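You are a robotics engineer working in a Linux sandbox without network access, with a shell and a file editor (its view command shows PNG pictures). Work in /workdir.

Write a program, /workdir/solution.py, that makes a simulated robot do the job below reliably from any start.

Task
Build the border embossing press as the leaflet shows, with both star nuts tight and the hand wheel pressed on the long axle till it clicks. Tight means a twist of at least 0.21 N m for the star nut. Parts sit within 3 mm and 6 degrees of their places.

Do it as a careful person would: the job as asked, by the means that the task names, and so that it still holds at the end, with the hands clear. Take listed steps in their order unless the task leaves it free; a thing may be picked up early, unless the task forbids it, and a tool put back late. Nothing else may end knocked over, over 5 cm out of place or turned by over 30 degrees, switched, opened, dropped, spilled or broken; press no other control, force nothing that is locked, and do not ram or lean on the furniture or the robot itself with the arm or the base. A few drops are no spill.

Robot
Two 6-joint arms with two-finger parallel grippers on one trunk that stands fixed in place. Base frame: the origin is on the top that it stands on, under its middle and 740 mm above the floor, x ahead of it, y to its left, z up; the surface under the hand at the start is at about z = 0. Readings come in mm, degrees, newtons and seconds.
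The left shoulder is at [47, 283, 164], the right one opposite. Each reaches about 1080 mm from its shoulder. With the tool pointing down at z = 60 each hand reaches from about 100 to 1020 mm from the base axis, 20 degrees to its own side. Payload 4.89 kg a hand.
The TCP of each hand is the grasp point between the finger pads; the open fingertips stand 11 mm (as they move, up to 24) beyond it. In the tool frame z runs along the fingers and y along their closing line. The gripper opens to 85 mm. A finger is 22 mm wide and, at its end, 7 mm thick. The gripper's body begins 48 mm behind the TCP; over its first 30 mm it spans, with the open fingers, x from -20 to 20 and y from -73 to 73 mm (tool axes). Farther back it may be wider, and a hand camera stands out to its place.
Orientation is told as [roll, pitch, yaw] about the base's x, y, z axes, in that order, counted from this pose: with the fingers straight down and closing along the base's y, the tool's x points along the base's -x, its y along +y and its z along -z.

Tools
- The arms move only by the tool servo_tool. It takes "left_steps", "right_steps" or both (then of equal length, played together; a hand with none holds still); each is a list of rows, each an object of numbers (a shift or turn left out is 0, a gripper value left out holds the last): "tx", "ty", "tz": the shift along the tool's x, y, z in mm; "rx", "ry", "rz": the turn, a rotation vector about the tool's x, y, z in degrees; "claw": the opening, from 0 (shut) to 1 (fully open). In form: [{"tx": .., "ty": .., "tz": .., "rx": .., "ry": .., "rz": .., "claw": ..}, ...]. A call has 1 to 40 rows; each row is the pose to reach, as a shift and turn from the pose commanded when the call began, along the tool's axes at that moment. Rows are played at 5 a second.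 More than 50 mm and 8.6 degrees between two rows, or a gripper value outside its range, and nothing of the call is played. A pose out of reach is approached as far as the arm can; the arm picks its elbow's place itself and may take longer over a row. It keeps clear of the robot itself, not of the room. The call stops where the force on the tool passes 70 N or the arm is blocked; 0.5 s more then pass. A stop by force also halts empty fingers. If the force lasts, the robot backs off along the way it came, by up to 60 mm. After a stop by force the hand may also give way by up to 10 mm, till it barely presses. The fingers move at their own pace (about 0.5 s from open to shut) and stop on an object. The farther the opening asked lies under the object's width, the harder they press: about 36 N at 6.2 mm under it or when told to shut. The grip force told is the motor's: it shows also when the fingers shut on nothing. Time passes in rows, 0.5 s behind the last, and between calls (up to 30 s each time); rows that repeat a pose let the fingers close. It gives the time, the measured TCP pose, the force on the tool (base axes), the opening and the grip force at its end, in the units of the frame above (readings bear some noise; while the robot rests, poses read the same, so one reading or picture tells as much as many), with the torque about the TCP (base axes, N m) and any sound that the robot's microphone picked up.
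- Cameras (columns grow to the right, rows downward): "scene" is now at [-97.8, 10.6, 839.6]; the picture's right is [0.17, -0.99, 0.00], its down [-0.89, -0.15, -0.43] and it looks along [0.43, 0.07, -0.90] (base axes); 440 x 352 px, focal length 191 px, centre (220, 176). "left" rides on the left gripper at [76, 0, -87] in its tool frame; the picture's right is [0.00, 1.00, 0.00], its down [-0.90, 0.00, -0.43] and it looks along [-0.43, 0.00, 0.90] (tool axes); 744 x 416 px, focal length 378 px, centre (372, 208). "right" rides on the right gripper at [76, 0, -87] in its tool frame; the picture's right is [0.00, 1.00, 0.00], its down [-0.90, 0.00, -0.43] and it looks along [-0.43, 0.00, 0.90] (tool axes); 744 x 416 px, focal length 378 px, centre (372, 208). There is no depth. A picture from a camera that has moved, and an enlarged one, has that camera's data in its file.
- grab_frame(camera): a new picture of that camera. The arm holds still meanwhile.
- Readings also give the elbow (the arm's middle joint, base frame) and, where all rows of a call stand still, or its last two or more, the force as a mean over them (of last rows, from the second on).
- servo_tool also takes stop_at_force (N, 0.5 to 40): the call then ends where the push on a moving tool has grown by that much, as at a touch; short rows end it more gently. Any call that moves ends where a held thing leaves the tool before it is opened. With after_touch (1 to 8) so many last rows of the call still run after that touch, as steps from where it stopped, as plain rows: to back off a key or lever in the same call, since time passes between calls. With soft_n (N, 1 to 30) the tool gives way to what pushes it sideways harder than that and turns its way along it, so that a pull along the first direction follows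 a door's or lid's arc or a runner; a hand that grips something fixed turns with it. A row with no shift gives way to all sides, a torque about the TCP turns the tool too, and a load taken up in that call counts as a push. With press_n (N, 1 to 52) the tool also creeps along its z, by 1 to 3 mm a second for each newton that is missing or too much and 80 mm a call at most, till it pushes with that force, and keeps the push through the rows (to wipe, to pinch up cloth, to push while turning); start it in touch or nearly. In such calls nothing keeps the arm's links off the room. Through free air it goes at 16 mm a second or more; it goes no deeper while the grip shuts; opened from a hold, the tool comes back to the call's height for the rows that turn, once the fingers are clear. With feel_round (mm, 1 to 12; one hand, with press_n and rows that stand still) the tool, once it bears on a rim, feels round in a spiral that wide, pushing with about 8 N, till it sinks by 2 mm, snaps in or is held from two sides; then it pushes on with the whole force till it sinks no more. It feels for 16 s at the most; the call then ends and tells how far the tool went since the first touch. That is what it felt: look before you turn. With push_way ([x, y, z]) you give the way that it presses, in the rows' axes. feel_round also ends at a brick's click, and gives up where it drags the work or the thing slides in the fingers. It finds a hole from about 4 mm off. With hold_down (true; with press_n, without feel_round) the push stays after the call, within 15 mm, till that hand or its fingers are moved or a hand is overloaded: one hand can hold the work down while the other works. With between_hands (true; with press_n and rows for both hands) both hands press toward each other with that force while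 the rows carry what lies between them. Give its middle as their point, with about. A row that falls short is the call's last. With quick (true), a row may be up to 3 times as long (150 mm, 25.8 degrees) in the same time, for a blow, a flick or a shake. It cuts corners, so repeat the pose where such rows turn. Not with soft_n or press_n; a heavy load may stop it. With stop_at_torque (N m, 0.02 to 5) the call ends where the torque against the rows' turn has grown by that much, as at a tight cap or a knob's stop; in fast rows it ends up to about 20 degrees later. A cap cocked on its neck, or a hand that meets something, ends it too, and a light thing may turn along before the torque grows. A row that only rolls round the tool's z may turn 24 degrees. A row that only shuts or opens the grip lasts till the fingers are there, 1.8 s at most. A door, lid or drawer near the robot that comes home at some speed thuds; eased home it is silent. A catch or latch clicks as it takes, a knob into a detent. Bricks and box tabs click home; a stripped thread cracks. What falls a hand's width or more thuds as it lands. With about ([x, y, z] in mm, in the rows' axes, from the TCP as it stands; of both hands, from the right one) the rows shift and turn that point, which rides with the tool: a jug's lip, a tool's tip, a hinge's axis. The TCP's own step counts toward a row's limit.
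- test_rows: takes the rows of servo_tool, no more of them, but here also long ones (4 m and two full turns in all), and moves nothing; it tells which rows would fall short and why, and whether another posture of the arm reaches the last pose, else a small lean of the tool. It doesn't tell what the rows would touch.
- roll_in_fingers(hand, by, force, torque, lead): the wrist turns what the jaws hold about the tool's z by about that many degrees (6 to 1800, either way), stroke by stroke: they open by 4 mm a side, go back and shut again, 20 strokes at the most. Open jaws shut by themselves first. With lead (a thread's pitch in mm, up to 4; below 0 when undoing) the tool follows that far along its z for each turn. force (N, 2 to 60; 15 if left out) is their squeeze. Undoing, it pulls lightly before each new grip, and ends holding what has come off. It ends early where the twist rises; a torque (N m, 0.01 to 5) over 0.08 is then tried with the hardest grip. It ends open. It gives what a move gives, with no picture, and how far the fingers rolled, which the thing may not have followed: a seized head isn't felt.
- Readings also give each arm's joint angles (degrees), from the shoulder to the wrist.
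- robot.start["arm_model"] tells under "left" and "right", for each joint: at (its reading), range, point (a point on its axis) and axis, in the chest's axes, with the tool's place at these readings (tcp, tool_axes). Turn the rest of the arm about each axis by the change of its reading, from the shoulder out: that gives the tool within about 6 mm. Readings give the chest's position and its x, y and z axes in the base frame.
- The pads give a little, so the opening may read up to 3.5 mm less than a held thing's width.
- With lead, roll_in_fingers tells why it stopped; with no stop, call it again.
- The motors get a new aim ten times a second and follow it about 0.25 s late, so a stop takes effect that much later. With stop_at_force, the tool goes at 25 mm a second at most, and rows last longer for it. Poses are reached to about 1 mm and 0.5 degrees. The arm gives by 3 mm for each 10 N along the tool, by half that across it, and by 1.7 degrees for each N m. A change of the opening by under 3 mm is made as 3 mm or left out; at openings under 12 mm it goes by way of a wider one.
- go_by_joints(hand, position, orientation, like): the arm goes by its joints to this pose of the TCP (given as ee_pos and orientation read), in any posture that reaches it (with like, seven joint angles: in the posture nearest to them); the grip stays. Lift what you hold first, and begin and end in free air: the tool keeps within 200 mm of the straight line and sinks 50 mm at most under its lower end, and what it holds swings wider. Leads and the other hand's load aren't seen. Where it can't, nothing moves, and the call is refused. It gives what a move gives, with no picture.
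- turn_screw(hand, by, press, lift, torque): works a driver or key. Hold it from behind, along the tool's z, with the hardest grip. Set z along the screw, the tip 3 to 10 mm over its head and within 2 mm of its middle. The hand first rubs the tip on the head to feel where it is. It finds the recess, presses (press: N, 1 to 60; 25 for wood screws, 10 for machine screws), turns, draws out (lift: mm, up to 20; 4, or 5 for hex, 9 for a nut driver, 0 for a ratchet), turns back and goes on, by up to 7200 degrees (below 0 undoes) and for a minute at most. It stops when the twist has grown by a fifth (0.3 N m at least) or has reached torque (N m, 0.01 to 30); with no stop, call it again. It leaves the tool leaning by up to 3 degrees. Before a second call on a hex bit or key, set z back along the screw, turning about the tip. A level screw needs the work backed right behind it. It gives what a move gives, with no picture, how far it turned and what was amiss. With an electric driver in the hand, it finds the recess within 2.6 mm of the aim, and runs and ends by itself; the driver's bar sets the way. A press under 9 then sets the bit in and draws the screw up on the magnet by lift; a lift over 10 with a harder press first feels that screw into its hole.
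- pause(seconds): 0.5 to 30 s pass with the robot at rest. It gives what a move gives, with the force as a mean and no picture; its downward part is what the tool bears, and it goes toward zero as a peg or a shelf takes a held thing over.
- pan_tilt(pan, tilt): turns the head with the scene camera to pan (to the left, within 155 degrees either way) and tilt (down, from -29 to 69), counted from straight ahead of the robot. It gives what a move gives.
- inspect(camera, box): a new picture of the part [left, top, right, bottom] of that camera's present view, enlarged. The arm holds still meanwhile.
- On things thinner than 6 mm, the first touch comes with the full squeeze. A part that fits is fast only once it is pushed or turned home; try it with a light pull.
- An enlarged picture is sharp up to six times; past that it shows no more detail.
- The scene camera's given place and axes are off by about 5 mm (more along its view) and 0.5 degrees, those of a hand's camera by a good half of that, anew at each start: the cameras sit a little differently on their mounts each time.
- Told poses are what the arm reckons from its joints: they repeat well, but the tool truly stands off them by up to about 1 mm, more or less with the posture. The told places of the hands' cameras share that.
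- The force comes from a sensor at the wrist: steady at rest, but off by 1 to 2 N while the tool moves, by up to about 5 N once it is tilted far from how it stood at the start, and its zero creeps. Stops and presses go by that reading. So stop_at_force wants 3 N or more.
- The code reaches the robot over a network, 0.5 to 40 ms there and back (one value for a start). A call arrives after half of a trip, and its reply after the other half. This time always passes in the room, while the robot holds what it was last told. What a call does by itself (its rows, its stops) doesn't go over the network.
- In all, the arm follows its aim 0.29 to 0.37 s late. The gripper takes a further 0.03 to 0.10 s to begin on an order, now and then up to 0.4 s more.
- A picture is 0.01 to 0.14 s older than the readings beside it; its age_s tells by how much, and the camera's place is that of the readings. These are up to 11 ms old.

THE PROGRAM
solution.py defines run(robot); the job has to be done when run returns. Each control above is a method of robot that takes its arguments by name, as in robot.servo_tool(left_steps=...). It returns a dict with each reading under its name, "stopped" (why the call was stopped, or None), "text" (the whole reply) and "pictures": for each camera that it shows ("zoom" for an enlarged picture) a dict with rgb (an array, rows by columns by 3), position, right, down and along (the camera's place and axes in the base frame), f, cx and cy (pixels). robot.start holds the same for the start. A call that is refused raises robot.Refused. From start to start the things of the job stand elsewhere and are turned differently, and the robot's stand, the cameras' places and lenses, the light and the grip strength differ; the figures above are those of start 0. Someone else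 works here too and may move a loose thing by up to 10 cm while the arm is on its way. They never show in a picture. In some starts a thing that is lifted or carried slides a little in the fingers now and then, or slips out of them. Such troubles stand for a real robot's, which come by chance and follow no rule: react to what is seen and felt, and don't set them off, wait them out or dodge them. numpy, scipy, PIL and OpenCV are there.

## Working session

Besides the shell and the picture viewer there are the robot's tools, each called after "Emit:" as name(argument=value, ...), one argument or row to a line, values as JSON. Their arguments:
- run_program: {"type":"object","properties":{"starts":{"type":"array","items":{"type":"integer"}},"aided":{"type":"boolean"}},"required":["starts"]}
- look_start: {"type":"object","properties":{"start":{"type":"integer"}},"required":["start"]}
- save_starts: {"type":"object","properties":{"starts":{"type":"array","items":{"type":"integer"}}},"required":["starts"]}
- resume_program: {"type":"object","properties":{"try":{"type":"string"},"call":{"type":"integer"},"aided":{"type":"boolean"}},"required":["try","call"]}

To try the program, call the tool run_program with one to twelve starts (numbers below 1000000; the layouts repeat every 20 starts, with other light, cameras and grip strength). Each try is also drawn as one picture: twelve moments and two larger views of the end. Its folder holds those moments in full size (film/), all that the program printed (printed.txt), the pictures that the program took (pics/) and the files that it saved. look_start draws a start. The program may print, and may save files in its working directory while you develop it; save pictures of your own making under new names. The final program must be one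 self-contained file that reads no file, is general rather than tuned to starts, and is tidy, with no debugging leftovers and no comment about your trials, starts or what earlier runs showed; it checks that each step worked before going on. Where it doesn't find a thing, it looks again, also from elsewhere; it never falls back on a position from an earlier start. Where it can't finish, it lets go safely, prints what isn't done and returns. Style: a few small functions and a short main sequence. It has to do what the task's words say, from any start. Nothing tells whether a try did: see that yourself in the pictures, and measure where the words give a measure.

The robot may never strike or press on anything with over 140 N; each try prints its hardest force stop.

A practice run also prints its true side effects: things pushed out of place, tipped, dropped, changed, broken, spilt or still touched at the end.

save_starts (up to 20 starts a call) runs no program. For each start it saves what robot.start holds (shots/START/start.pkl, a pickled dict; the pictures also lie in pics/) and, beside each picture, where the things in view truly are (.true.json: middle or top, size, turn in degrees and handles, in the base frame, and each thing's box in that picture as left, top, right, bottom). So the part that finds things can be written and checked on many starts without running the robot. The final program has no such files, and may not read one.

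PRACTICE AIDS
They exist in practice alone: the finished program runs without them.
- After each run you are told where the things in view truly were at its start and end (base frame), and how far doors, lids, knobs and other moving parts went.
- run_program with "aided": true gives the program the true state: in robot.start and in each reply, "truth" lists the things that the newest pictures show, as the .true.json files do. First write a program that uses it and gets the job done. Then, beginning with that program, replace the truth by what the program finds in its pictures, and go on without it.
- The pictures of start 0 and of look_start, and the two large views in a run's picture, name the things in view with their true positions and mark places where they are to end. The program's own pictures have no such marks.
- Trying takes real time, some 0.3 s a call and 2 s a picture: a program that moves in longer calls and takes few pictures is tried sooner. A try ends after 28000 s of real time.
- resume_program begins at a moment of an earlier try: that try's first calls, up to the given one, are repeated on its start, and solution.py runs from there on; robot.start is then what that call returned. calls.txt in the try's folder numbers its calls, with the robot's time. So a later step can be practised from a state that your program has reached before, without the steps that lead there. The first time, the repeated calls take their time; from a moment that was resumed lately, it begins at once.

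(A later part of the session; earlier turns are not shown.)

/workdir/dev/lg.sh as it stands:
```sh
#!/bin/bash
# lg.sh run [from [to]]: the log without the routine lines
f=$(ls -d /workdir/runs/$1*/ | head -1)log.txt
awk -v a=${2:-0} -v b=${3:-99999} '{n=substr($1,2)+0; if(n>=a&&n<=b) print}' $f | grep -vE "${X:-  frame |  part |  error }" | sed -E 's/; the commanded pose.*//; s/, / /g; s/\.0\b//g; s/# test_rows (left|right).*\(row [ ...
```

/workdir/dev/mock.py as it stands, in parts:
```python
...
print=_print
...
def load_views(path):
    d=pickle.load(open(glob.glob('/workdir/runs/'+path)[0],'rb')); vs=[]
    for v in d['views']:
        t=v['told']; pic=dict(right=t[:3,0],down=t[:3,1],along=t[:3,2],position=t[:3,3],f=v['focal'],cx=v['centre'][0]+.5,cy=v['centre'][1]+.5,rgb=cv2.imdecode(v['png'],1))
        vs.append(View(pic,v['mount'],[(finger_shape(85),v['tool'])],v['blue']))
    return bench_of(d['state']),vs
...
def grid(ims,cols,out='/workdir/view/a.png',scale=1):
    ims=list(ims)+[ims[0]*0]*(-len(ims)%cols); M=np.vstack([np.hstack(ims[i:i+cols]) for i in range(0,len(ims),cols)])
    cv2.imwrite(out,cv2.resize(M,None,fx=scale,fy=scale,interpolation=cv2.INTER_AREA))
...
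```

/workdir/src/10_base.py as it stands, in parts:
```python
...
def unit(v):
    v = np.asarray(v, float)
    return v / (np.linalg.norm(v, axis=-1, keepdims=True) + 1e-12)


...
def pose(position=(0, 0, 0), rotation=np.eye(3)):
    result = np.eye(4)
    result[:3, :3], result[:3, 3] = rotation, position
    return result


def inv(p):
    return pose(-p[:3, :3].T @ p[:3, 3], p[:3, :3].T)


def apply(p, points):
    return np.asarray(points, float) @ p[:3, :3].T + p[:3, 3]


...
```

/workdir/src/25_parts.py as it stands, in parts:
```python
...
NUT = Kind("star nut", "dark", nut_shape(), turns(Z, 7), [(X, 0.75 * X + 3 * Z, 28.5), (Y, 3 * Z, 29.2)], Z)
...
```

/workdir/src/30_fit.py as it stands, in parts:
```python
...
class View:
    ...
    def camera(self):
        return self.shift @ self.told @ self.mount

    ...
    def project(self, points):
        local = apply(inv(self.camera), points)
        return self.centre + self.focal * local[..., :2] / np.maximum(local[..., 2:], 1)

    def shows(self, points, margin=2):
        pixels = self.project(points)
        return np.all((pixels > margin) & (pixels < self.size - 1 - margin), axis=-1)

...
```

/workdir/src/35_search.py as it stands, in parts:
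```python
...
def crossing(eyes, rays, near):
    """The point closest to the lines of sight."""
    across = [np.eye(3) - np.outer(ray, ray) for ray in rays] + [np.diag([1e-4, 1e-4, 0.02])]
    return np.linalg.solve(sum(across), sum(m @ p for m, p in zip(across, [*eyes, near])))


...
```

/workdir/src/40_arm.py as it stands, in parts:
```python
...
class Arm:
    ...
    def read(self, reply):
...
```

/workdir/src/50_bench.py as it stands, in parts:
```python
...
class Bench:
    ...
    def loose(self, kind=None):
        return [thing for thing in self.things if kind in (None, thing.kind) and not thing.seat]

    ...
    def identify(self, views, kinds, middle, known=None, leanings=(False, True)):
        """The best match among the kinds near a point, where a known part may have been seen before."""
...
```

Emit:
run_program(
  starts=[61,83,85,87,90,93,96,98],
)

```text
start 61: the program ran to its end; ended at 1964 s after 1117 calls; force stops 0; side effects: none; picture: runs/038_start61/film.png
truly, at the start (base frame, mm): brass block middle [290.0, 135.0, 17.0], turned -93.0 degrees; brass block middle [290.0, -135.0, 17.0], turned -87.0 degrees; white block middle [206.0, 149.0, 24.0], turned -37.0 degrees; white block middle [238.0, -125.0, 24.0], turned -40.0 degrees; black block middle [161.0, 231.0, 19.0], turned -84.0 degrees; rubber roller middle [440.0, 206.0, 24.0], turned 180.0 degrees; pattern roller middle [370.0, 215.0, 24.0], turned -180.0 degrees; top plate middle [440.0, -225.0, 21.0], turned -90.0 degrees; feed tray middle [360.0, -371.0, 34.0], turned 143.0 degrees; feed tray middle [436.0, 380.0, 34.0], turned 146.0 degrees; hand wheel middle [251.0, -344.0, 32.0], turned -141.0 degrees; press leaflet middle [633.0, -16.0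, 133.0], turned -90.0 degrees; teal ribbon reel middle [670.0, -500.0, 10.0], turned 90.0 degrees; gold ribbon reel middle [646.0, -604.0, 30.0], turned 90.0 degrees; pink ribbon reel middle [650.0, -600.0, 10.0], turned 90.0 degrees; press frame middle [355.0, 0.0, 70.0], turned -90.0 degrees
truly, at the end (base frame, mm): rubber roller middle [356.0, -9.0, 55.0], turned -180.0 degrees; top plate middle [355.0, 0.0, 116.0], turned -90.0 degrees; feed tray middle [405.0, 0.0, 52.0], turned 90.0 degrees; feed tray middle [305.0, 0.0, 52.0], turned 90.0 degrees; star nut middle [375.0, 53.0, 128.0], turned -41.0 degrees; napkin middle [381.0, 561.0, 27.0], its own corners [[279.0, 667.0, 45.0], [317.0, 530.0, 0.0], [472.0, 465.0, 8.0], [531.0, 546.0, 15.0]], 23% lying open; gold ribbon reel middle [646.0, -604.0, 30.0], turned 90.0 degrees; patterned paper pad middle [615.0, 640.0, 5.0], turned -83.0 degrees; pink ribbon reel middle [650.0, -600.0, 10.0], turned 90.0 degrees; teal ribbon reel middle [670.0, -500.0, 10.0], turned 90.0 degrees
Hitch: the white block has slipped.
Hitch: the white block has slipped.
Hitch: the pattern roller has slipped.
Hitch: the star nut has slipped.
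Hitch: no star nut is to be seen.
Hitch: no star nut is to be seen.
Hitch: given up.
Hitch: given up.
Hitch: given up.
Hitch: given up.
Hitch: given up.
Not done: star nut, hand wheel.

start 83: the program ran to its end; ended at 1623 s after 790 calls; force stops 0; side effects: none; picture: runs/038_start83/film.png
truly, at the start (base frame, mm): white block middle [302.0, 269.0, 24.0], turned -18.0 degrees; black block middle [237.0, 312.0, 22.0], turned -97.0 degrees; black block middle [282.0, -300.0, 19.0], turned -34.0 degrees; rubber roller middle [490.0, 306.0, 24.0], turned 180.0 degrees; pattern roller middle [420.0, 315.0, 24.0], turned -180.0 degrees; top plate middle [490.0, -125.0, 21.0], turned -90.0 degrees; feed tray middle [445.0, -245.0, 34.0], turned -90.0 degrees; feed tray middle [477.0, 444.0, 34.0], turned -132.0 degrees; hand wheel middle [301.0, -244.0, 32.0], turned -141.0 degrees; press leaflet middle [674.0, 98.0, 133.0], turned -88.0 degrees; press frame middle [405.0, 100.0, 70.0], turned -90.0 degrees; blue project board middle [385.0, 100.0, 9.0], turned -90.0 degrees; napkin middle [431.0, 661.0, 27.0], its own corners [[329.0, 767.0, 45.0], [367.0, 630.0, 0.0], [522.0, 565.0, 8.0], [581.0, 646.0, 15.0]], 23% lying open; teal ribbon reel middle [720.0, -400.0, 10.0], turned 90.0 degrees
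truly, at the end (base frame, mm): brass block middle [405.0, 48.0, 47.0], turned -90.0 degrees; brass block middle [404.0, 154.0, 47.0], turned -90.0 degrees; white block middle [405.0, 154.0, 70.0], turned -90.0 degrees; white block middle [405.0, 47.0, 70.0], turned 90.0 degrees; black block middle [404.0, 154.0, 98.0], turned -90.0 degrees; black block middle [405.0, 47.0, 98.0], turned -90.0 degrees; rubber roller middle [404.0, 93.0, 55.0], turned 180.0 degrees; pattern roller middle [405.0, 100.0, 85.0], turned -180.0 degrees; top plate middle [405.0, 101.0, 116.0], turned -90.0 degrees; feed tray middle [455.0, 100.0, 52.0], turned -90.0 degrees; feed tray middle [355.0, 100.0, 52.0], turned -90.0 degrees; hand wheel middle [404.0, 24.0, 55.0], turned 2.0 degrees; star nut middle [424.0, 154.0, 128.0], turned 45.0 degrees; star nut middle [385.0, 47.0, 128.0], turned 63.0 degrees; napkin middle [431.0, 661.0, 27.0], its own corners [[329.0, 767.0, 45.0], [367.0, 630.0, 0.0], [522.0, 565.0, 8.0], [581.0, 646.0, 15.0]], 23% lying open; gold ribbon reel middle [696.0, -504.0, 30.0], turned 90.0 degrees
Hitch: the brass block has slipped.
Hitch: the brass block doesn't go into its place.
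Hitch: the feed tray has slipped.
The press is built.

start 85: the program ran to its end; ended at 2088 s after 1007 calls; force stops 0; side effects: none; picture: runs/038_start85/film.png
truly, at the start (base frame, mm): brass block middle [524.0, 389.0, 17.0], turned 110.0 degrees; brass block middle [358.0, -200.0, 17.0], turned -9.0 degrees; white block middle [216.0, 148.0, 20.0], turned 80.0 degrees; white block middle [232.0, -137.0, 24.0], turned 127.0 degrees; black block middle [298.0, 350.0, 22.0], turned 39.0 degrees; black block middle [206.0, -373.0, 11.0], turned -4.0 degrees; rubber roller middle [490.0, 206.0, 24.0], turned 180.0 degrees; pattern roller middle [420.0, 215.0, 24.0], turned -180.0 degrees; top plate middle [490.0, -225.0, 21.0], turned -90.0 degrees; feed tray middle [546.0, -360.0, 34.0], turned -179.0 degrees; feed tray middle [388.0, 333.0, 34.0], turned -23.0 degrees; hand wheel middle [301.0, -344.0, 32.0], turned -141.0 degrees; star nut middle [529.0, -62.0, 17.0], turned 28.0 degrees; star nut middle [357.0, -308.0, 17.0], turned 146.0 degrees; press leaflet middle [665.0, -40.0, 133.0], turned -90.0 degrees; press frame middle [405.0, 0.0, 70.0], turned -90.0 degrees
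truly, at the end (base frame, mm): brass block middle [405.0, 54.0, 47.0], turned 90.0 degrees; brass block middle [405.0, -53.0, 47.0], turned -90.0 degrees; white block middle [404.0, 54.0, 70.0], turned 90.0 degrees; white block middle [404.0, -53.0, 70.0], turned 90.0 degrees; black block middle [405.0, 53.0, 98.0], turned -90.0 degrees; black block middle [404.0, -53.0, 98.0], turned -89.0 degrees; rubber roller middle [404.0, -8.0, 55.0], turned 180.0 degrees; pattern roller middle [405.0, 0.0, 85.0], turned 180.0 degrees; top plate middle [405.0, 1.0, 116.0], turned 90.0 degrees; feed tray middle [354.0, 0.0, 52.0], turned -90.0 degrees; feed tray middle [454.0, 0.0, 52.0], turned -90.0 degrees; hand wheel middle [404.0, -77.0, 55.0], turned 0.0 degrees; star nut middle [424.0, 53.0, 128.0], turned -41.0 degrees; star nut middle [384.0, -53.0, 128.0], turned 110.0 degrees; napkin middle [431.0, 561.0, 27.0], its own corners [[329.0, 667.0, 45.0], [367.0, 530.0, 0.0], [522.0, 465.0, 8.0], [581.0, 546.0, 15.0]], 23% lying open; gold ribbon reel middle [696.0, -604.0, 30.0], turned 90.0 degrees
Hitch: the brass block has slipped.
Hitch: the brass block has moved.
Hitch: the brass block was not where it had been.
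Hitch: the rubber roller has slipped.
Hitch: the feed tray has slipped.
Hitch: the top plate has slipped.
The press is built.

start 87: the program ran to its end; ended at 2455 s after 1149 calls; force stops 1, the hardest at 85 N; side effects: none; picture: runs/038_start87/film.png
truly, at the start (base frame, mm): brass block middle [290.0, 335.0, 17.0], turned -93.0 degrees; brass block middle [324.0, -158.0, 17.0], turned 71.0 degrees; white block middle [219.0, 82.0, 24.0], turned 46.0 degrees; black block middle [188.0, -229.0, 13.0], turned 34.0 degrees; rubber roller middle [440.0, 406.0, 24.0], turned 180.0 degrees; pattern roller middle [370.0, 415.0, 24.0], turned -180.0 degrees; top plate middle [440.0, -25.0, 21.0], turned -90.0 degrees; feed tray middle [417.0, -182.0, 34.0], turned 95.0 degrees; feed tray middle [543.0, 521.0, 21.0], turned -79.0 degrees; hand wheel middle [251.0, -144.0, 32.0], turned -141.0 degrees; star nut middle [377.0, 87.0, 17.0], turned -157.0 degrees; star nut middle [328.0, -108.0, 17.0], turned 176.0 degrees; press leaflet middle [619.0, 154.0, 133.0], turned -89.0 degrees; press frame middle [355.0, 200.0, 70.0], turned -90.0 degrees; blue project board middle [335.0, 200.0, 9.0], turned -90.0 degrees; napkin middle [381.0, 761.0, 27.0], its own corners [[279.0, 867.0, 45.0], [317.0, 730.0, 0.0], [472.0, 665.0, 8.0], [531.0, 746.0, 15.0]], 23% lying open
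truly, at the end (base frame, mm): brass block middle [355.0, 254.0, 47.0], turned 90.0 degrees; brass block middle [354.0, 147.0, 47.0], turned 90.0 degrees; white block middle [355.0, 147.0, 70.0], turned 90.0 degrees; white block middle [354.0, 254.0, 70.0], turned 90.0 degrees; black block middle [354.0, 147.0, 98.0], turned -90.0 degrees; black block middle [354.0, 253.0, 98.0], turned -89.0 degrees; rubber roller middle [355.0, 192.0, 55.0], turned 0.0 degrees; pattern roller middle [355.0, 200.0, 85.0], turned 180.0 degrees; top plate middle [354.0, 200.0, 116.0], turned -90.0 degrees; feed tray middle [305.0, 201.0, 52.0], turned 90.0 degrees; feed tray middle [405.0, 200.0, 52.0], turned -90.0 degrees; hand wheel middle [355.0, 123.0, 55.0], turned 0.0 degrees; star nut middle [375.0, 253.0, 128.0], turned -108.0 degrees; star nut middle [335.0, 147.0, 128.0], turned 31.0 degrees; gold ribbon reel middle [646.0, -404.0, 30.0], turned 90.0 degrees; napkin middle [381.0, 761.0, 27.0], its own corners [[279.0, 867.0, 45.0], [317.0, 730.0, 0.0], [472.0, 665.0, 8.0], [531.0, 746.0, 15.0]], 23% lying open
Hitch: the white block has slipped.
Hitch: the white block has slipped.
Hitch: the black block has slipped.
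Hitch: the black block has shifted in the fingers.
Hitch: the black block has shifted in the fingers.
Hitch: the left arm has met something on its way.
Hitch: the feed tray has slipped.
Hitch: the top plate has slipped.
Hitch: the star nut has slipped.
Hitch: the star nut has moved.
The press is built.

start 90: the program ran to its end; ended at 476 s after 313 calls; force stops 0; side effects: none; picture: runs/038_start90/film.png
truly, at the start (base frame, mm): brass block middle [299.0, 355.0, 17.0], turned -126.0 degrees; brass block middle [488.0, -222.0, 17.0], turned 11.0 degrees; white block middle [181.0, 273.0, 24.0], turned 36.0 degrees; white block middle [233.0, -9.0, 24.0], turned 119.0 degrees; black block middle [237.0, 460.0, 22.0], turned -169.0 degrees; black block middle [181.0, -73.0, 22.0], turned 6.0 degrees; rubber roller middle [440.0, 356.0, 24.0], turned 180.0 degrees; pattern roller middle [370.0, 365.0, 24.0], turned -180.0 degrees; top plate middle [440.0, -75.0, 21.0], turned -90.0 degrees; feed tray middle [292.0, -128.0, 34.0], turned -163.0 degrees; feed tray middle [413.0, 538.0, 34.0], turned -75.0 degrees; hand wheel middle [251.0, -194.0, 32.0], turned -141.0 degrees; star nut middle [477.0, 109.0, 17.0], turned -65.0 degrees; star nut middle [377.0, -200.0, 17.0], turned 60.0 degrees; napkin middle [381.0, 711.0, 27.0], its own corners [[279.0, 817.0, 45.0], [317.0, 680.0, 0.0], [472.0, 615.0, 8.0], [531.0, 696.0, 15.0]], 23% lying open; press frame middle [355.0, 150.0, 70.0], turned -90.0 degrees
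truly, at the end (base frame, mm): brass block middle [355.0, 203.0, 47.0], turned 90.0 degrees; white block middle [181.0, 273.0, 24.0], turned 36.0 degrees; white block middle [233.0, -9.0, 24.0], turned 119.0 degrees; black block middle [237.0, 460.0, 22.0], turned -168.0 degrees; black block middle [181.0, -73.0, 22.0], turned 6.0 degrees; rubber roller middle [440.0, 356.0, 24.0], turned 180.0 degrees; pattern roller middle [370.0, 365.0, 24.0], turned -180.0 degrees; top plate middle [440.0, -75.0, 21.0], turned -90.0 degrees; feed tray middle [292.0, -128.0, 34.0], turned -162.0 degrees; feed tray middle [413.0, 538.0, 34.0], turned -75.0 degrees; hand wheel middle [251.0, -194.0, 32.0], turned -141.0 degrees; star nut middle [477.0, 109.0, 17.0], turned -65.0 degrees; star nut middle [377.0, -200.0, 17.0], turned 60.0 degrees; napkin middle [381.0, 711.0, 27.0], its own corners [[279.0, 817.0, 45.0], [317.0, 680.0, 0.0], [472.0, 615.0, 8.0], [531.0, 696.0, 15.0]], 23% lying open; gold ribbon reel middle [646.0, -454.0, 30.0], turned 90.0 degrees; pink ribbon reel middle [650.0, -450.0, 10.0], turned 90.0 degrees
Hitch: the brass block has slipped.
Hitch: no brass block is to be seen.
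Hitch: no brass block is to be seen.
Hitch: given up.
Hitch: given up.
Hitch: given up.
Hitch: given up.
Not done: brass block, rubber roller, white block, white block, pattern roller, black block, black block, feed tray, feed tray, top plate, star nut, star nut, hand wheel.

start 93: the program ran to its end; ended at 1711 s after 793 calls; force stops 0; side effects: none; picture: runs/038_start93/film.png
truly, at the start (base frame, mm): brass block middle [412.0, 223.0, 17.0], turned 80.0 degrees; brass block middle [404.0, -336.0, 17.0], turned 105.0 degrees; white block middle [288.0, 19.0, 24.0], turned -166.0 degrees; white block middle [232.0, -255.0, 24.0], turned -174.0 degrees; black block middle [250.0, 128.0, 22.0], turned 144.0 degrees; rubber roller middle [490.0, 106.0, 24.0], turned 180.0 degrees; pattern roller middle [420.0, 115.0, 24.0], turned -180.0 degrees; top plate middle [490.0, -325.0, 21.0], turned -90.0 degrees; feed tray middle [537.0, 247.0, 34.0], turned -166.0 degrees; star nut middle [546.0, -267.0, 17.0], turned 92.0 degrees; star nut middle [527.0, -462.0, 17.0], turned -112.0 degrees; teal ribbon reel middle [720.0, -600.0, 10.0], turned 90.0 degrees; press leaflet middle [678.0, -120.0, 133.0], turned -88.0 degrees; gold ribbon reel middle [696.0, -704.0, 30.0], turned 90.0 degrees; pink ribbon reel middle [700.0, -700.0, 10.0], turned 90.0 degrees; press frame middle [405.0, -100.0, 70.0], turned -90.0 degrees
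truly, at the end (base frame, mm): brass block middle [405.0, -46.0, 47.0], turned 90.0 degrees; brass block middle [405.0, -153.0, 47.0], turned 90.0 degrees; white block middle [404.0, -46.0, 70.0], turned 90.0 degrees; white block middle [405.0, -152.0, 70.0], turned -90.0 degrees; black block middle [405.0, -46.0, 98.0], turned 90.0 degrees; black block middle [404.0, -153.0, 98.0], turned -90.0 degrees; rubber roller middle [405.0, -107.0, 55.0], turned -180.0 degrees; pattern roller middle [404.0, -100.0, 85.0], turned 0.0 degrees; top plate middle [405.0, -100.0, 116.0], turned 90.0 degrees; feed tray middle [355.0, -100.0, 52.0], turned 90.0 degrees; feed tray middle [455.0, -100.0, 52.0], turned -90.0 degrees; hand wheel middle [405.0, -176.0, 55.0], turned -180.0 degrees; star nut middle [425.0, -47.0, 128.0], turned 116.0 degrees; star nut middle [385.0, -153.0, 128.0], turned -106.0 degrees; napkin middle [431.0, 461.0, 27.0], its own corners [[329.0, 567.0, 45.0], [367.0, 430.0, 0.0], [522.0, 366.0, 8.0], [581.0, 447.0, 15.0]], 23% lying open; patterned paper pad middle [665.0, 540.0, 5.0], turned -83.0 degrees
Hitch: the fingers missed the brass block.
Hitch: the brass block was not where it had been.
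Hitch: the rubber roller has slipped.
Hitch: the feed tray isn't seen between the fingers as it should be.
Hitch: the top plate has slipped.
The press is built.

start 96: the program ran to its end; ended at 2525 s after 1216 calls; force stops 0; side effects: none; picture: runs/038_start96/film.png
truly, at the start (base frame, mm): brass block middle [501.0, 369.0, 17.0], turned 26.0 degrees; brass block middle [352.0, -192.0, 17.0], turned -2.0 degrees; white block middle [208.0, 207.0, 20.0], turned -121.0 degrees; white block middle [281.0, -124.0, 24.0], turned -23.0 degrees; black block middle [294.0, 339.0, 22.0], turned -172.0 degrees; black block middle [289.0, -201.0, 22.0], turned 37.0 degrees; rubber roller middle [490.0, 256.0, 24.0], turned 180.0 degrees; pattern roller middle [420.0, 265.0, 24.0], turned -180.0 degrees; top plate middle [490.0, -175.0, 21.0], turned -90.0 degrees; feed tray middle [525.0, -328.0, 34.0], turned -44.0 degrees; feed tray middle [545.0, 481.0, 21.0], turned -47.0 degrees; hand wheel middle [301.0, -294.0, 32.0], turned -141.0 degrees; press leaflet middle [675.0, 18.0, 133.0], turned -89.0 degrees; press frame middle [405.0, 50.0, 70.0], turned -90.0 degrees; napkin middle [431.0, 611.0, 27.0], its own corners [[329.0, 717.0, 45.0], [367.0, 580.0, 0.0], [522.0, 515.0, 7.0], [581.0, 596.0, 15.0]], 23% lying open; blue project board middle [385.0, 50.0, 9.0], turned -90.0 degrees
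truly, at the end (base frame, mm): brass block middle [405.0, 104.0, 47.0], turned 90.0 degrees; brass block middle [405.0, -3.0, 47.0], turned -90.0 degrees; white block middle [404.0, 104.0, 70.0], turned -90.0 degrees; white block middle [405.0, -3.0, 70.0], turned -90.0 degrees; black block middle [404.0, 104.0, 98.0], turned 90.0 degrees; black block middle [404.0, -3.0, 98.0], turned 90.0 degrees; rubber roller middle [404.0, 42.0, 55.0], turned 0.0 degrees; pattern roller middle [404.0, 51.0, 85.0], turned -180.0 degrees; top plate middle [405.0, 50.0, 116.0], turned -90.0 degrees; feed tray middle [454.0, 50.0, 52.0], turned 90.0 degrees; feed tray middle [355.0, 50.0, 52.0], turned 90.0 degrees; hand wheel middle [404.0, -27.0, 55.0], turned -180.0 degrees; star nut middle [425.0, 103.0, 128.0], turned 103.0 degrees; star nut middle [385.0, -3.0, 128.0], turned 62.0 degrees; napkin middle [431.0, 610.0, 27.0], its own corners [[329.0, 718.0, 44.0], [367.0, 580.0, 0.0], [520.0, 515.0, 3.0], [581.0, 596.0, 15.0]], 23% lying open; gold ribbon reel middle [696.0, -554.0, 30.0], turned 90.0 degrees
Hitch: the rubber roller has slipped.
Hitch: the pattern roller has slipped.
Hitch: the black block has slipped.
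Hitch: the feed tray has slipped.
Hitch: the feed tray has slipped.
Hitch: the feed tray has slipped.
Hitch: the feed tray has slipped.
Hitch: the feed tray has slipped.
Hitch: the feed tray has slipped.
Hitch: the feed tray has slipped.
Hitch: the feed tray has slipped.
Hitch: the feed tray has slipped.
Hitch: the top plate has slipped.
Hitch: the top plate has slipped.
Hitch: the hand wheel has slipped.
Hitch: the hand wheel has slipped.
The press is built.

start 98: the program ran to its end; ended at 1787 s after 858 calls; force stops 0; side effects: none; picture: runs/038_start98/film.png
truly, at the start (base frame, mm): brass block middle [353.0, 288.0, 17.0], turned -147.0 degrees; white block middle [285.0, 211.0, 24.0], turned -100.0 degrees; white block middle [330.0, -217.0, 24.0], turned 69.0 degrees; black block middle [313.0, 344.0, 22.0], turned 168.0 degrees; black block middle [236.0, -179.0, 22.0], turned 154.0 degrees; rubber roller middle [490.0, 256.0, 24.0], turned 180.0 degrees; pattern roller middle [420.0, 265.0, 24.0], turned -180.0 degrees; top plate middle [490.0, -175.0, 21.0], turned -90.0 degrees; feed tray middle [473.0, -333.0, 34.0], turned 178.0 degrees; feed tray middle [447.0, 492.0, 21.0], turned 26.0 degrees; hand wheel middle [301.0, -294.0, 32.0], turned -141.0 degrees; star nut middle [501.0, -53.0, 17.0], turned -177.0 degrees; press leaflet middle [680.0, -40.0, 133.0], turned -90.0 degrees; teal ribbon reel middle [720.0, -450.0, 10.0], turned 90.0 degrees; press frame middle [405.0, 50.0, 70.0], turned -90.0 degrees; blue project board middle [385.0, 50.0, 9.0], turned -90.0 degrees
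truly, at the end (base frame, mm): white block middle [405.0, -3.0, 70.0], turned 90.0 degrees; black block middle [405.0, -3.0, 98.0], turned 90.0 degrees; rubber roller middle [404.0, 43.0, 55.0], turned 0.0 degrees; pattern roller middle [405.0, 51.0, 85.0], turned -180.0 degrees; top plate middle [405.0, 51.0, 116.0], turned -90.0 degrees; feed tray middle [455.0, 50.0, 52.0], turned -90.0 degrees; feed tray middle [355.0, 51.0, 52.0], turned -90.0 degrees; hand wheel middle [405.0, -26.0, 55.0], turned 0.0 degrees; star nut middle [385.0, -3.0, 128.0], turned 122.0 degrees; star nut middle [425.0, 103.0, 128.0], turned 16.0 degrees; napkin middle [432.0, 580.0, 22.0], its own corners [[385.0, 724.0, 8.0], [344.0, 562.0, 0.0], [511.0, 456.0, 0.0], [592.0, 583.0, 29.0]], 32% lying open; gold ribbon reel middle [696.0, -554.0, 30.0], turned 90.0 degrees; pink ribbon reel middle [700.0, -550.0, 10.0], turned 90.0 degrees
Hitch: the pattern roller has slipped.
Hitch: the black block has slipped.
Hitch: the feed tray has moved.
Hitch: the feed tray has moved.
Hitch: the star nut has moved.
Hitch: the star nut has moved.
Hitch: the star nut has slipped.
Hitch: the hand wheel has slipped.
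The press is built.
```

```bash
cd /workdir; grep -n "DROP\|PRINT" runs/038_start61/log.txt | cut -c1-120 | tail -12; W=170 dev/lg.sh 038_start61 850 1120 | grep -v "roll_in\|rolled" | head -60; echo; W=170 dev/lg.sh 038_start90 90 320 | head -60
```

```text
157:[351] DROP pattern roller [14.3, 179.9, 194.2]
158:[352] PRINT Hitch: the pattern roller has slipped.
292:[624] DROP star nut [20.5, 53.3, 134.8]
301:[634] PRINT Hitch: the star nut has slipped.
418:[1021] PRINT Hitch: no star nut is to be seen.
444:[1117] PRINT Hitch: no star nut is to be seen.
445:[1117] PRINT Hitch: given up.
446:[1117] PRINT Hitch: given up.
447:[1117] PRINT Hitch: given up.
448:[1117] PRINT Hitch: given up.
449:[1117] PRINT Hitch: given up.
450:[1117] PRINT Not done: star nut, hand wheel.
[854]   close look 0
[854] doubt [717.8 -496.6 22.4] ['star nut'] 0.56
[861]   close look 0
[861] doubt [593.9 591.6 16.7] ['star nut'] 0.59
[866]   close look 0
[866] doubt [616.6 573.2 23.6] ['star nut'] 0.55
[872]   close look 0
[880] examined star nut 2 0.8 [0.7 0.1 -2.9]
[883] hover right 28.5 [0.8 0 19.6] [1 2 -43] 44.5 [-0.2 -0.4 0.4 -0.6 -0.9 -0.1] [0.7 126.33]
[885] down [0.6 0.1 0.7 0.2 -0.3 -0] [0.4 -0.5 0.1] None
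[887] shut 28.3 [0.4 -0.4 0.1]
[902] in [0 0 0] [-0 0.4 -0.6 0.3 -0 0.7] [0.8 -0.7 0]
[920] check star nut [0.1 0.3 -0.6 1 -0.5 -0] True
[920] SAVED 12 real 1553 cpu 293
2x [920] missing ['star nut']
[953]   on press [393.4 -12.7 91.7] 9 41
[953]   on press [370.8 51.9 141.1] 7 32
[953]   on press [403.8 76.7 20] 3 25
[953]   on press [424.8 76.6 20] 3 22
[953]   on press [446 104.6 139] 3 19
[953]   on press [316.3 77 20.1] 2 16
[953] missing ['star nut']
[973] doubt [732.4 386.7 19.9] ['star nut'] 0.5
[980]   close look 0
[980] doubt [106.3 -336.8 20] ['star nut'] 0
[985]   close look 0
[985] doubt [95.7 -333.7 20] ['star nut'] 0
[990]   close look 0
[990] doubt [572.7 571.9 21.1] ['star nut'] 0.61
[996]   close look 0
[996] doubt [595.2 562.9 19.3] ['star nut'] 0.6
[1002]   close look 0
[1002] doubt [619 576.1 20.7] ['star nut'] 0.59
[1008]   close look 0
[1008] doubt [717.4 -492.8 24.1] ['star nut'] 0.49
[1015]   close look 0
[1015] doubt [546.2 581.3 18.6] ['star nut'] 0.44
[1021]   close look 0
[1021] PRINT Hitch: no star nut is to be seen.
2x [1021] missing ['star nut']
[1052]   on press [370.8 51.9 141.1] 7 42
[1052]   on press [392.3 -14.3 92.9] 5 35
[1052]   on press [356 -77.2 15] 4 30
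[1052]   on press [291.8 77 20.1] 3 26
[1052]   on press [300.6 -77 17.9] 3 23
[1052]   on press [319.8 76.9 20.1] 3 20
[1052] missing ['star nut']
[1072] doubt [110 -338 20] ['star nut'] 0
[1077]   close look 0
[1077] doubt [96.5 -334 20] ['star nut'] 0
[1082]   close look 0
[1082] doubt [573.1 571.6 17.1] ['star nut'] 0.59
[1088]   close look 0
[1088] doubt [593.4 589.8 18.2] ['star nut'] 0.63
[1093]   close look 0
[1093] doubt [615.5 573.8 20.6] ['star nut'] 0.57
[1099]   close look 0
[1099] doubt [675.3 -503.1 17] ['star nut'] 0.42
[1106]   close look 0.43
[1106] doubt [546.8 579.2 20.7] ['star nut'] 0.46

[98] in [0 0 0] [0.6 -0 -0.5 0 -0.1 -0.1] [0.7 0.2 -0.6]
[102] check brass block [0.4 -0 -0.8 -0 -0.1 -0.1] True
[102] SAVED 1 real 272 cpu 56
[110] examined brass block 2 0.84 [0.3 1.2 -1.3]
[113] hover right 21 [4 0 21.3] [0 -1 -79] 37 [-0.3 0.1 0.1 0.5 0.1 0.1] [0.93 219.48]
[115] down [0.1 -0.1 0.6 -0.2 -0.1 -0.2] [-0.5 0.1 0.5] None
[117] shut 20.9 [-0.5 0.4 0.9]
[120] DROP brass block [53.8 -185.7 102.4]
[121] PRINT Hitch: the brass block has slipped.
3x [122] missing ['brass block']
[170]   on press [346.8 212 60.5] 4 5
[170]   on press [369.5 212 55.2] 1 1
[170] missing ['brass block']
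[203] frame [-0.3 0.1 0 -0 -0 0.1] [0.8 4807.39] [0.69 4813.98]
[203] review brass block 0.72 6.03
2x [203] missing ['brass block']
[236]   on press [346.8 212 60.5] 4 5
[236]   on press [369.5 212 55.2] 1 1
[236] missing ['brass block']
[256] PRINT Hitch: no brass block is to be seen.
2x [256] missing ['brass block']
[291]   on press [346.8 212 60.5] 4 5
[291]   on press [369.5 212 55.2] 1 1
[291] missing ['brass block']
[311] PRINT Hitch: no brass block is to be seen.
4x [311] PRINT Hitch: given up.
[313] PRINT Not done: brass block rubber roller white block white block pattern roller black block black block feed tray feed tray top plate star nut star nut hand wheel.
```

```bash
cd /workdir; cat dev/mock.py; ls runs/038_start90/*.pkl runs/038_start61/views*; W=170 X=zzz dev/lg.sh 038_start61 615 700 | head -40
```

```text
import sys,glob,pickle,time,os
os.makedirs('/tmp/mock',exist_ok=True); os.chdir('/tmp/mock')
for f in sorted(glob.glob('/workdir/src/*.py'))+['/workdir/dev/dbg.py']: exec(compile(open(f).read(),f,'exec'))
print=_print
def note(*a): _print(*[np.round(x,2).tolist() if isinstance(x,np.ndarray) else round(float(x),2) if isinstance(x,(float,np.floating)) else x for x in a])
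np.set_printoptions(precision=1,suppress=True,linewidth=170)
class Mock:
    class Refused(Exception): pass
    def __init__(s): s.start=pickle.load(open('/workdir/shots/0/start.pkl','rb'))
    def test_rows(s,**k): return {'text':''}
def shop(path):
    w=Builder(Mock()); restore(w,glob.glob('/workdir/runs/'+path)[0]); _B[0]=w
    for a in w.arms: a.pose=a.aim=pose((400,a.sign*500,340),TOOL_DOWN)
    return w
def load_views(path):
    d=pickle.load(open(glob.glob('/workdir/runs/'+path)[0],'rb')); vs=[]
    for v in d['views']:
        t=v['told']; pic=dict(right=t[:3,0],down=t[:3,1],along=t[:3,2],position=t[:3,3],f=v['focal'],cx=v['centre'][0]+.5,cy=v['centre'][1]+.5,rgb=cv2.imdecode(v['png'],1))
        vs.append(View(pic,v['mount'],[(finger_shape(85),v['tool'])],v['blue']))
    return bench_of(d['state']),vs
def draw(view,things,others=(),col=(0,255,0),im=None):
    if im is None: im=view.rgb[:,:,::-1].copy()
    for s,p in things:
        for u,v in view.project(visible_edges(view,s,p,others)[0]): cv2.circle(im,(int(u*16),int(v*16)),10,col,-1,cv2.LINE_AA,4)
    return im
def grid(ims,cols,out='/workdir/view/a.png',scale=1):
    ims=list(ims)+[ims[0]*0]*(-len(ims)%cols); M=np.vstack([np.hstack(ims[i:i+cols]) for i in range(0,len(ims),cols)])
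    cv2.imwrite(out,cv2.resize(M,None,fx=scale,fy=scale,interpolation=cv2.INTER_AREA))
def desc(t): return f'{t[:3,3].round()} point {t[:3,2].round(2).tolist()} y {t[:3,1].round(2).tolist()}'
import json
def pic_views(run,calls,st):
    """views of the pictures taken at these call numbers"""
    d=glob.glob('/workdir/runs/'+run)[0]; fs=sorted(glob.glob(d+'/pics/*.json'),key=lambda f:int(os.path.basename(f).split('_')[0]))
    fs=[f for f in fs if not os.path.basename(f).startswith('000') and 'true' not in f]
    cs=[int(l.split()[0]) for l in open(d+'/calls.txt') if l.split()[-1] in('inspect','grab_frame')]
    out=[]
    for c,f in zip(cs[-len(fs):],fs):
        if c in calls:
            p=json.load(open(f)); p['rgb']=cv2.imread(f[:-4]+'png')[:,:,::-1].copy(); out.append(p)
    return out
def as_view(p,arm,gap=85):
    v=View(p,arm.mount,[],arm.blue); v.hand=[(finger_shape(gap),v.told@inv(CAMERA))]; return v
runs/038_start61/views_1041.pkl
runs/038_start61/views_1052.pkl
runs/038_start61/views_1072.pkl
runs/038_start61/views_208.pkl
runs/038_start61/views_220.pkl
runs/038_start61/views_285.pkl
runs/038_start61/views_296.pkl
runs/038_start61/views_362.pkl
runs/038_start61/views_375.pkl
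runs/038_start61/views_649.pkl
runs/038_start61/views_66.pkl
runs/038_start61/views_660.pkl
runs/038_start61/views_694.pkl
runs/038_start61/views_716.pkl
runs/038_start61/views_772.pkl
runs/038_start61/views_792.pkl
runs/038_start61/views_803.pkl
runs/038_start61/views_823.pkl
runs/038_start61/views_942.pkl
runs/038_start61/views_953.pkl
runs/038_start61/views_973.pkl
runs/038_start90/state_1.pkl
runs/038_start90/views_135.pkl
runs/038_start90/views_157.pkl
runs/038_start90/views_170.pkl
runs/038_start90/views_190.pkl
runs/038_start90/views_203.pkl
runs/038_start90/views_223.pkl
runs/038_start90/views_236.pkl
runs/038_start90/views_256.pkl
runs/038_start90/views_278.pkl
runs/038_start90/views_291.pkl
runs/038_start90/views_311.pkl
runs/038_start90/views_63.pkl
[622]   frame [-0.1 -0.9 0.2 0 -0 0] [0.94 162.22]
[622]   frame [-0.1 -0.4 -0.2 0.1 -0.1 0] [0.83 250.93]
[622]   part [-0.1 0.7 0.8 -0.5 0.4 -0] [[0.83 104.82] [0.91 117.12]]
[624] DROP star nut [20.5 53.3 134.8]
[625]   error [0.8 -1.3 -12.4 0.3 -0.1 -0] [-0.1 -0.3 0.5 -0.2 0.2 -0]
[628]   frame [-0.1 -0.8 0.2 0 -0.2 0] [0.92 151.2]
[628]   frame [-0.2 -0.5 -0.3 0.1 -0 -0] [0.76 312.95]
[628]   part [0.2 -0.1 -9.5 0.8 -0.7 -3] [[0.76 105.76] [0.82 123.18]]
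[633]   frame [-0.2 -0.9 0.1 0 -0.1 0] [0.94 127.08]
[633]   frame [-0 -0.3 -0.1 0 -0.1 -0] [0.81 260.26]
[633]   part [0.2 -0 0.2 0.3 -0.2 -0.1] [[0.83 102.87] [0.88 124.92]]
[634]   # servo_tool heard: thud / stopped in row 3 (right hand): the held thing left the tool
[634] PRINT Hitch: the star nut has slipped.
[635] missing ['star nut']
[649]   on press [391.6 -13.3 91.1] 7 28
[649]   on press [291.8 77 20.1] 3 21
[649]   on press [319.8 76.9 20.1] 3 18
[649]   on press [403.8 76.7 20] 3 15
[649]   on press [446 111.6 139] 3 12
[649]   on press [396.5 -21.3 72.6] 2 9
[649] missing ['star nut']
[660] doubt [386 209.6 20] ['star nut'] 0
[668]   close look 0
[668] doubt [358 211.6 20] ['star nut'] 0
[674]   close look 0
2x [674] missing ['star nut']
```

View /workdir/runs/038_start90/film.png

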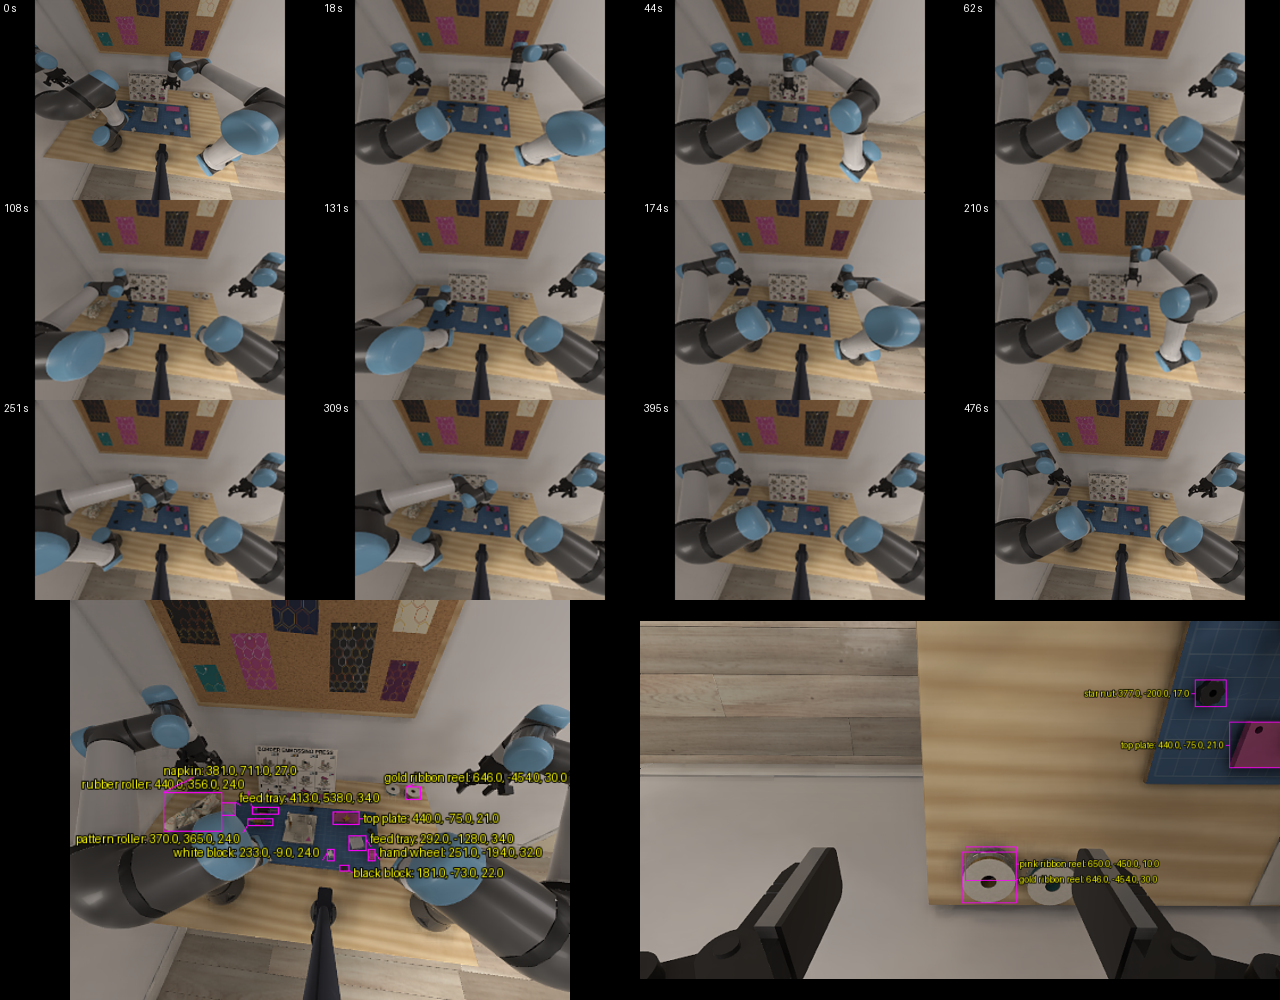

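```bash
cd /workdir; cat > /tmp/t.py <<'EOF'
exec(open('/workdir/dev/mock.py').read())
b,vs=load_views('038_start61/views_649.pkl')
grid([cv2.resize(v.rgb[:,:,::-1],(744,416))[::-1,::-1] for v in vs],2)
print(b.frame[:3,3],[ (t.kind.name,t.pose[:3,3]) for t in b.loose()])
EOF
OMP_NUM_THREADS=1 python3 /tmp/t.py
```

```text
[354.5  -0.2   9.1] [('star nut', array([ 363.9, -268.3,   18.1])), ('hand wheel', array([ 249.6, -344.3,   34.2]))]
```

View /workdir/view/a.png

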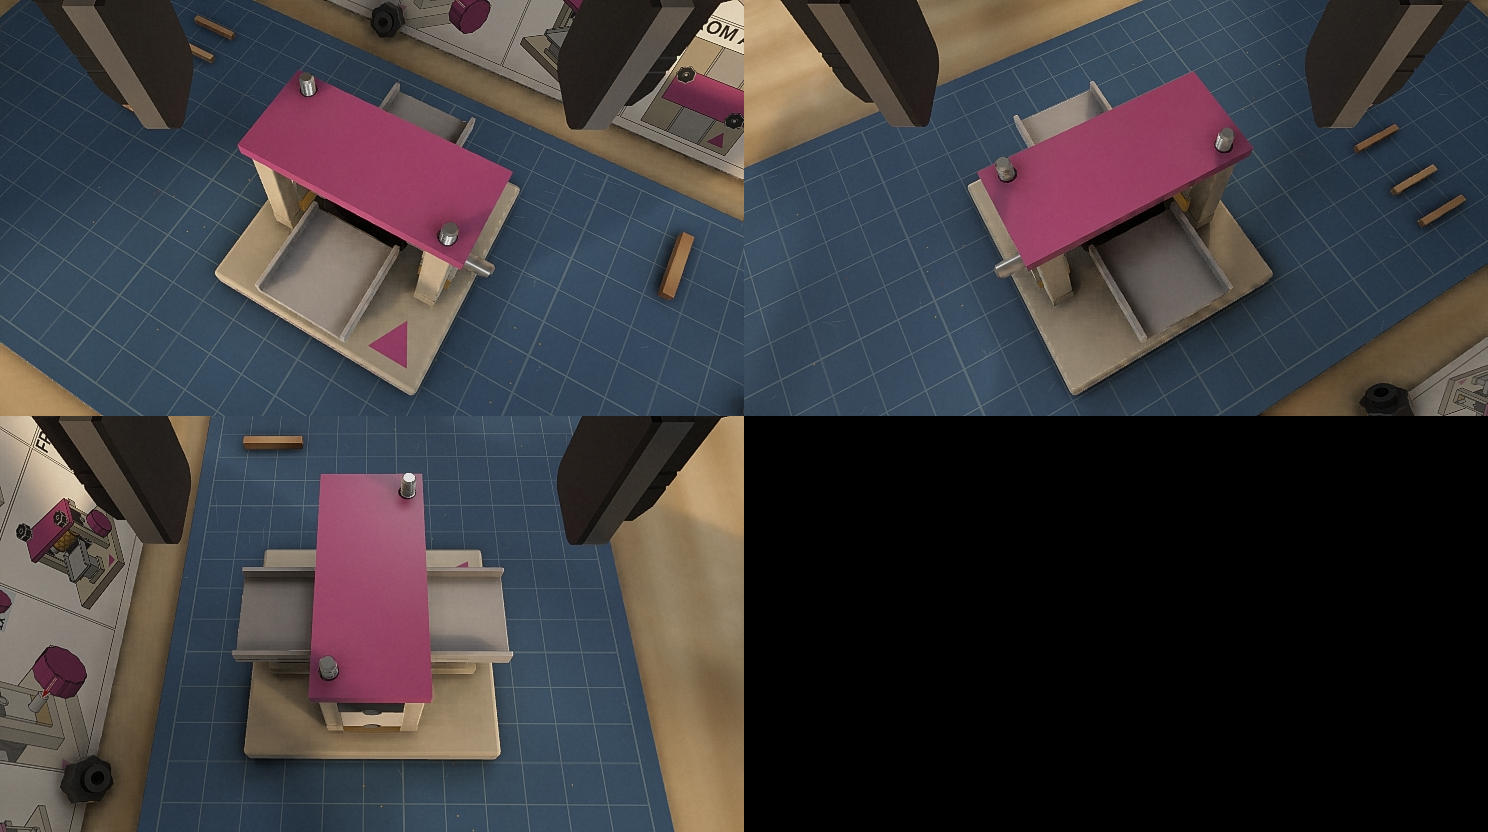

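```bash
cd /workdir; cat > /tmp/t.py <<'EOF'
exec(open('/workdir/dev/mock.py').read())
b,vs=load_views('038_start61/views_649.pkl')
m=b.identify([vs[0],vs[2]],[NUT],np.array([525,110,20.])); 
rays=[unit(v.camera[:3,:3]@np.r_[(np.array(p)-v.centre)/v.focal,1]) for v,p in ((vs[0],((743-387)*vs[0].size[0]/744,(415-20)*vs[0].size[0]/744)),(vs[2],((743-88)*vs[2].size[0]/744,(415-(778-416))*vs[2].size[0]/744)))]
P=crossing([vs[0].eye,vs[2].eye],rays,np.array([525,110,20.])); print(P, apply(inv(b.fixed[-1][1]),P), apply(inv(b.board),P))
m=b.identify([vs[0],vs[2]],[NUT],P); print(m.quality, m.pose)
ims=[]
for run,f,p in (('038_start61','views_694',P),('038_start90','views_157',np.array([430,-60,33.]))):
    b,vs=load_views(f'{run}/{f}.pkl'); row=[]
    for v in vs:
        if v.shows(p,10):
            u,w=v.project(p); im=cv2.getRectSubPix(v.rgb[:,:,::-1].copy(),(100,100),(u,w)); row.append(cv2.resize(im,(300,300),interpolation=cv2.INTER_CUBIC))
    ims+=(row+[row[0]*0]*5)[:5]
grid(ims,5)
EOF
OMP_NUM_THREADS=1 python3 /tmp/t.py
```

```text
[534.7  87.1  13.6] [-97.6 104.2  13.6] [200.7  87.1   4.6]
0.8291840806317854 [[  0.5  -0.3   0.8 534.1]
 [ -0.5  -0.9   0.   87.8]
 [  0.7  -0.4  -0.5  13. ]
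 [  0.    0.    0.    1. ]]
```

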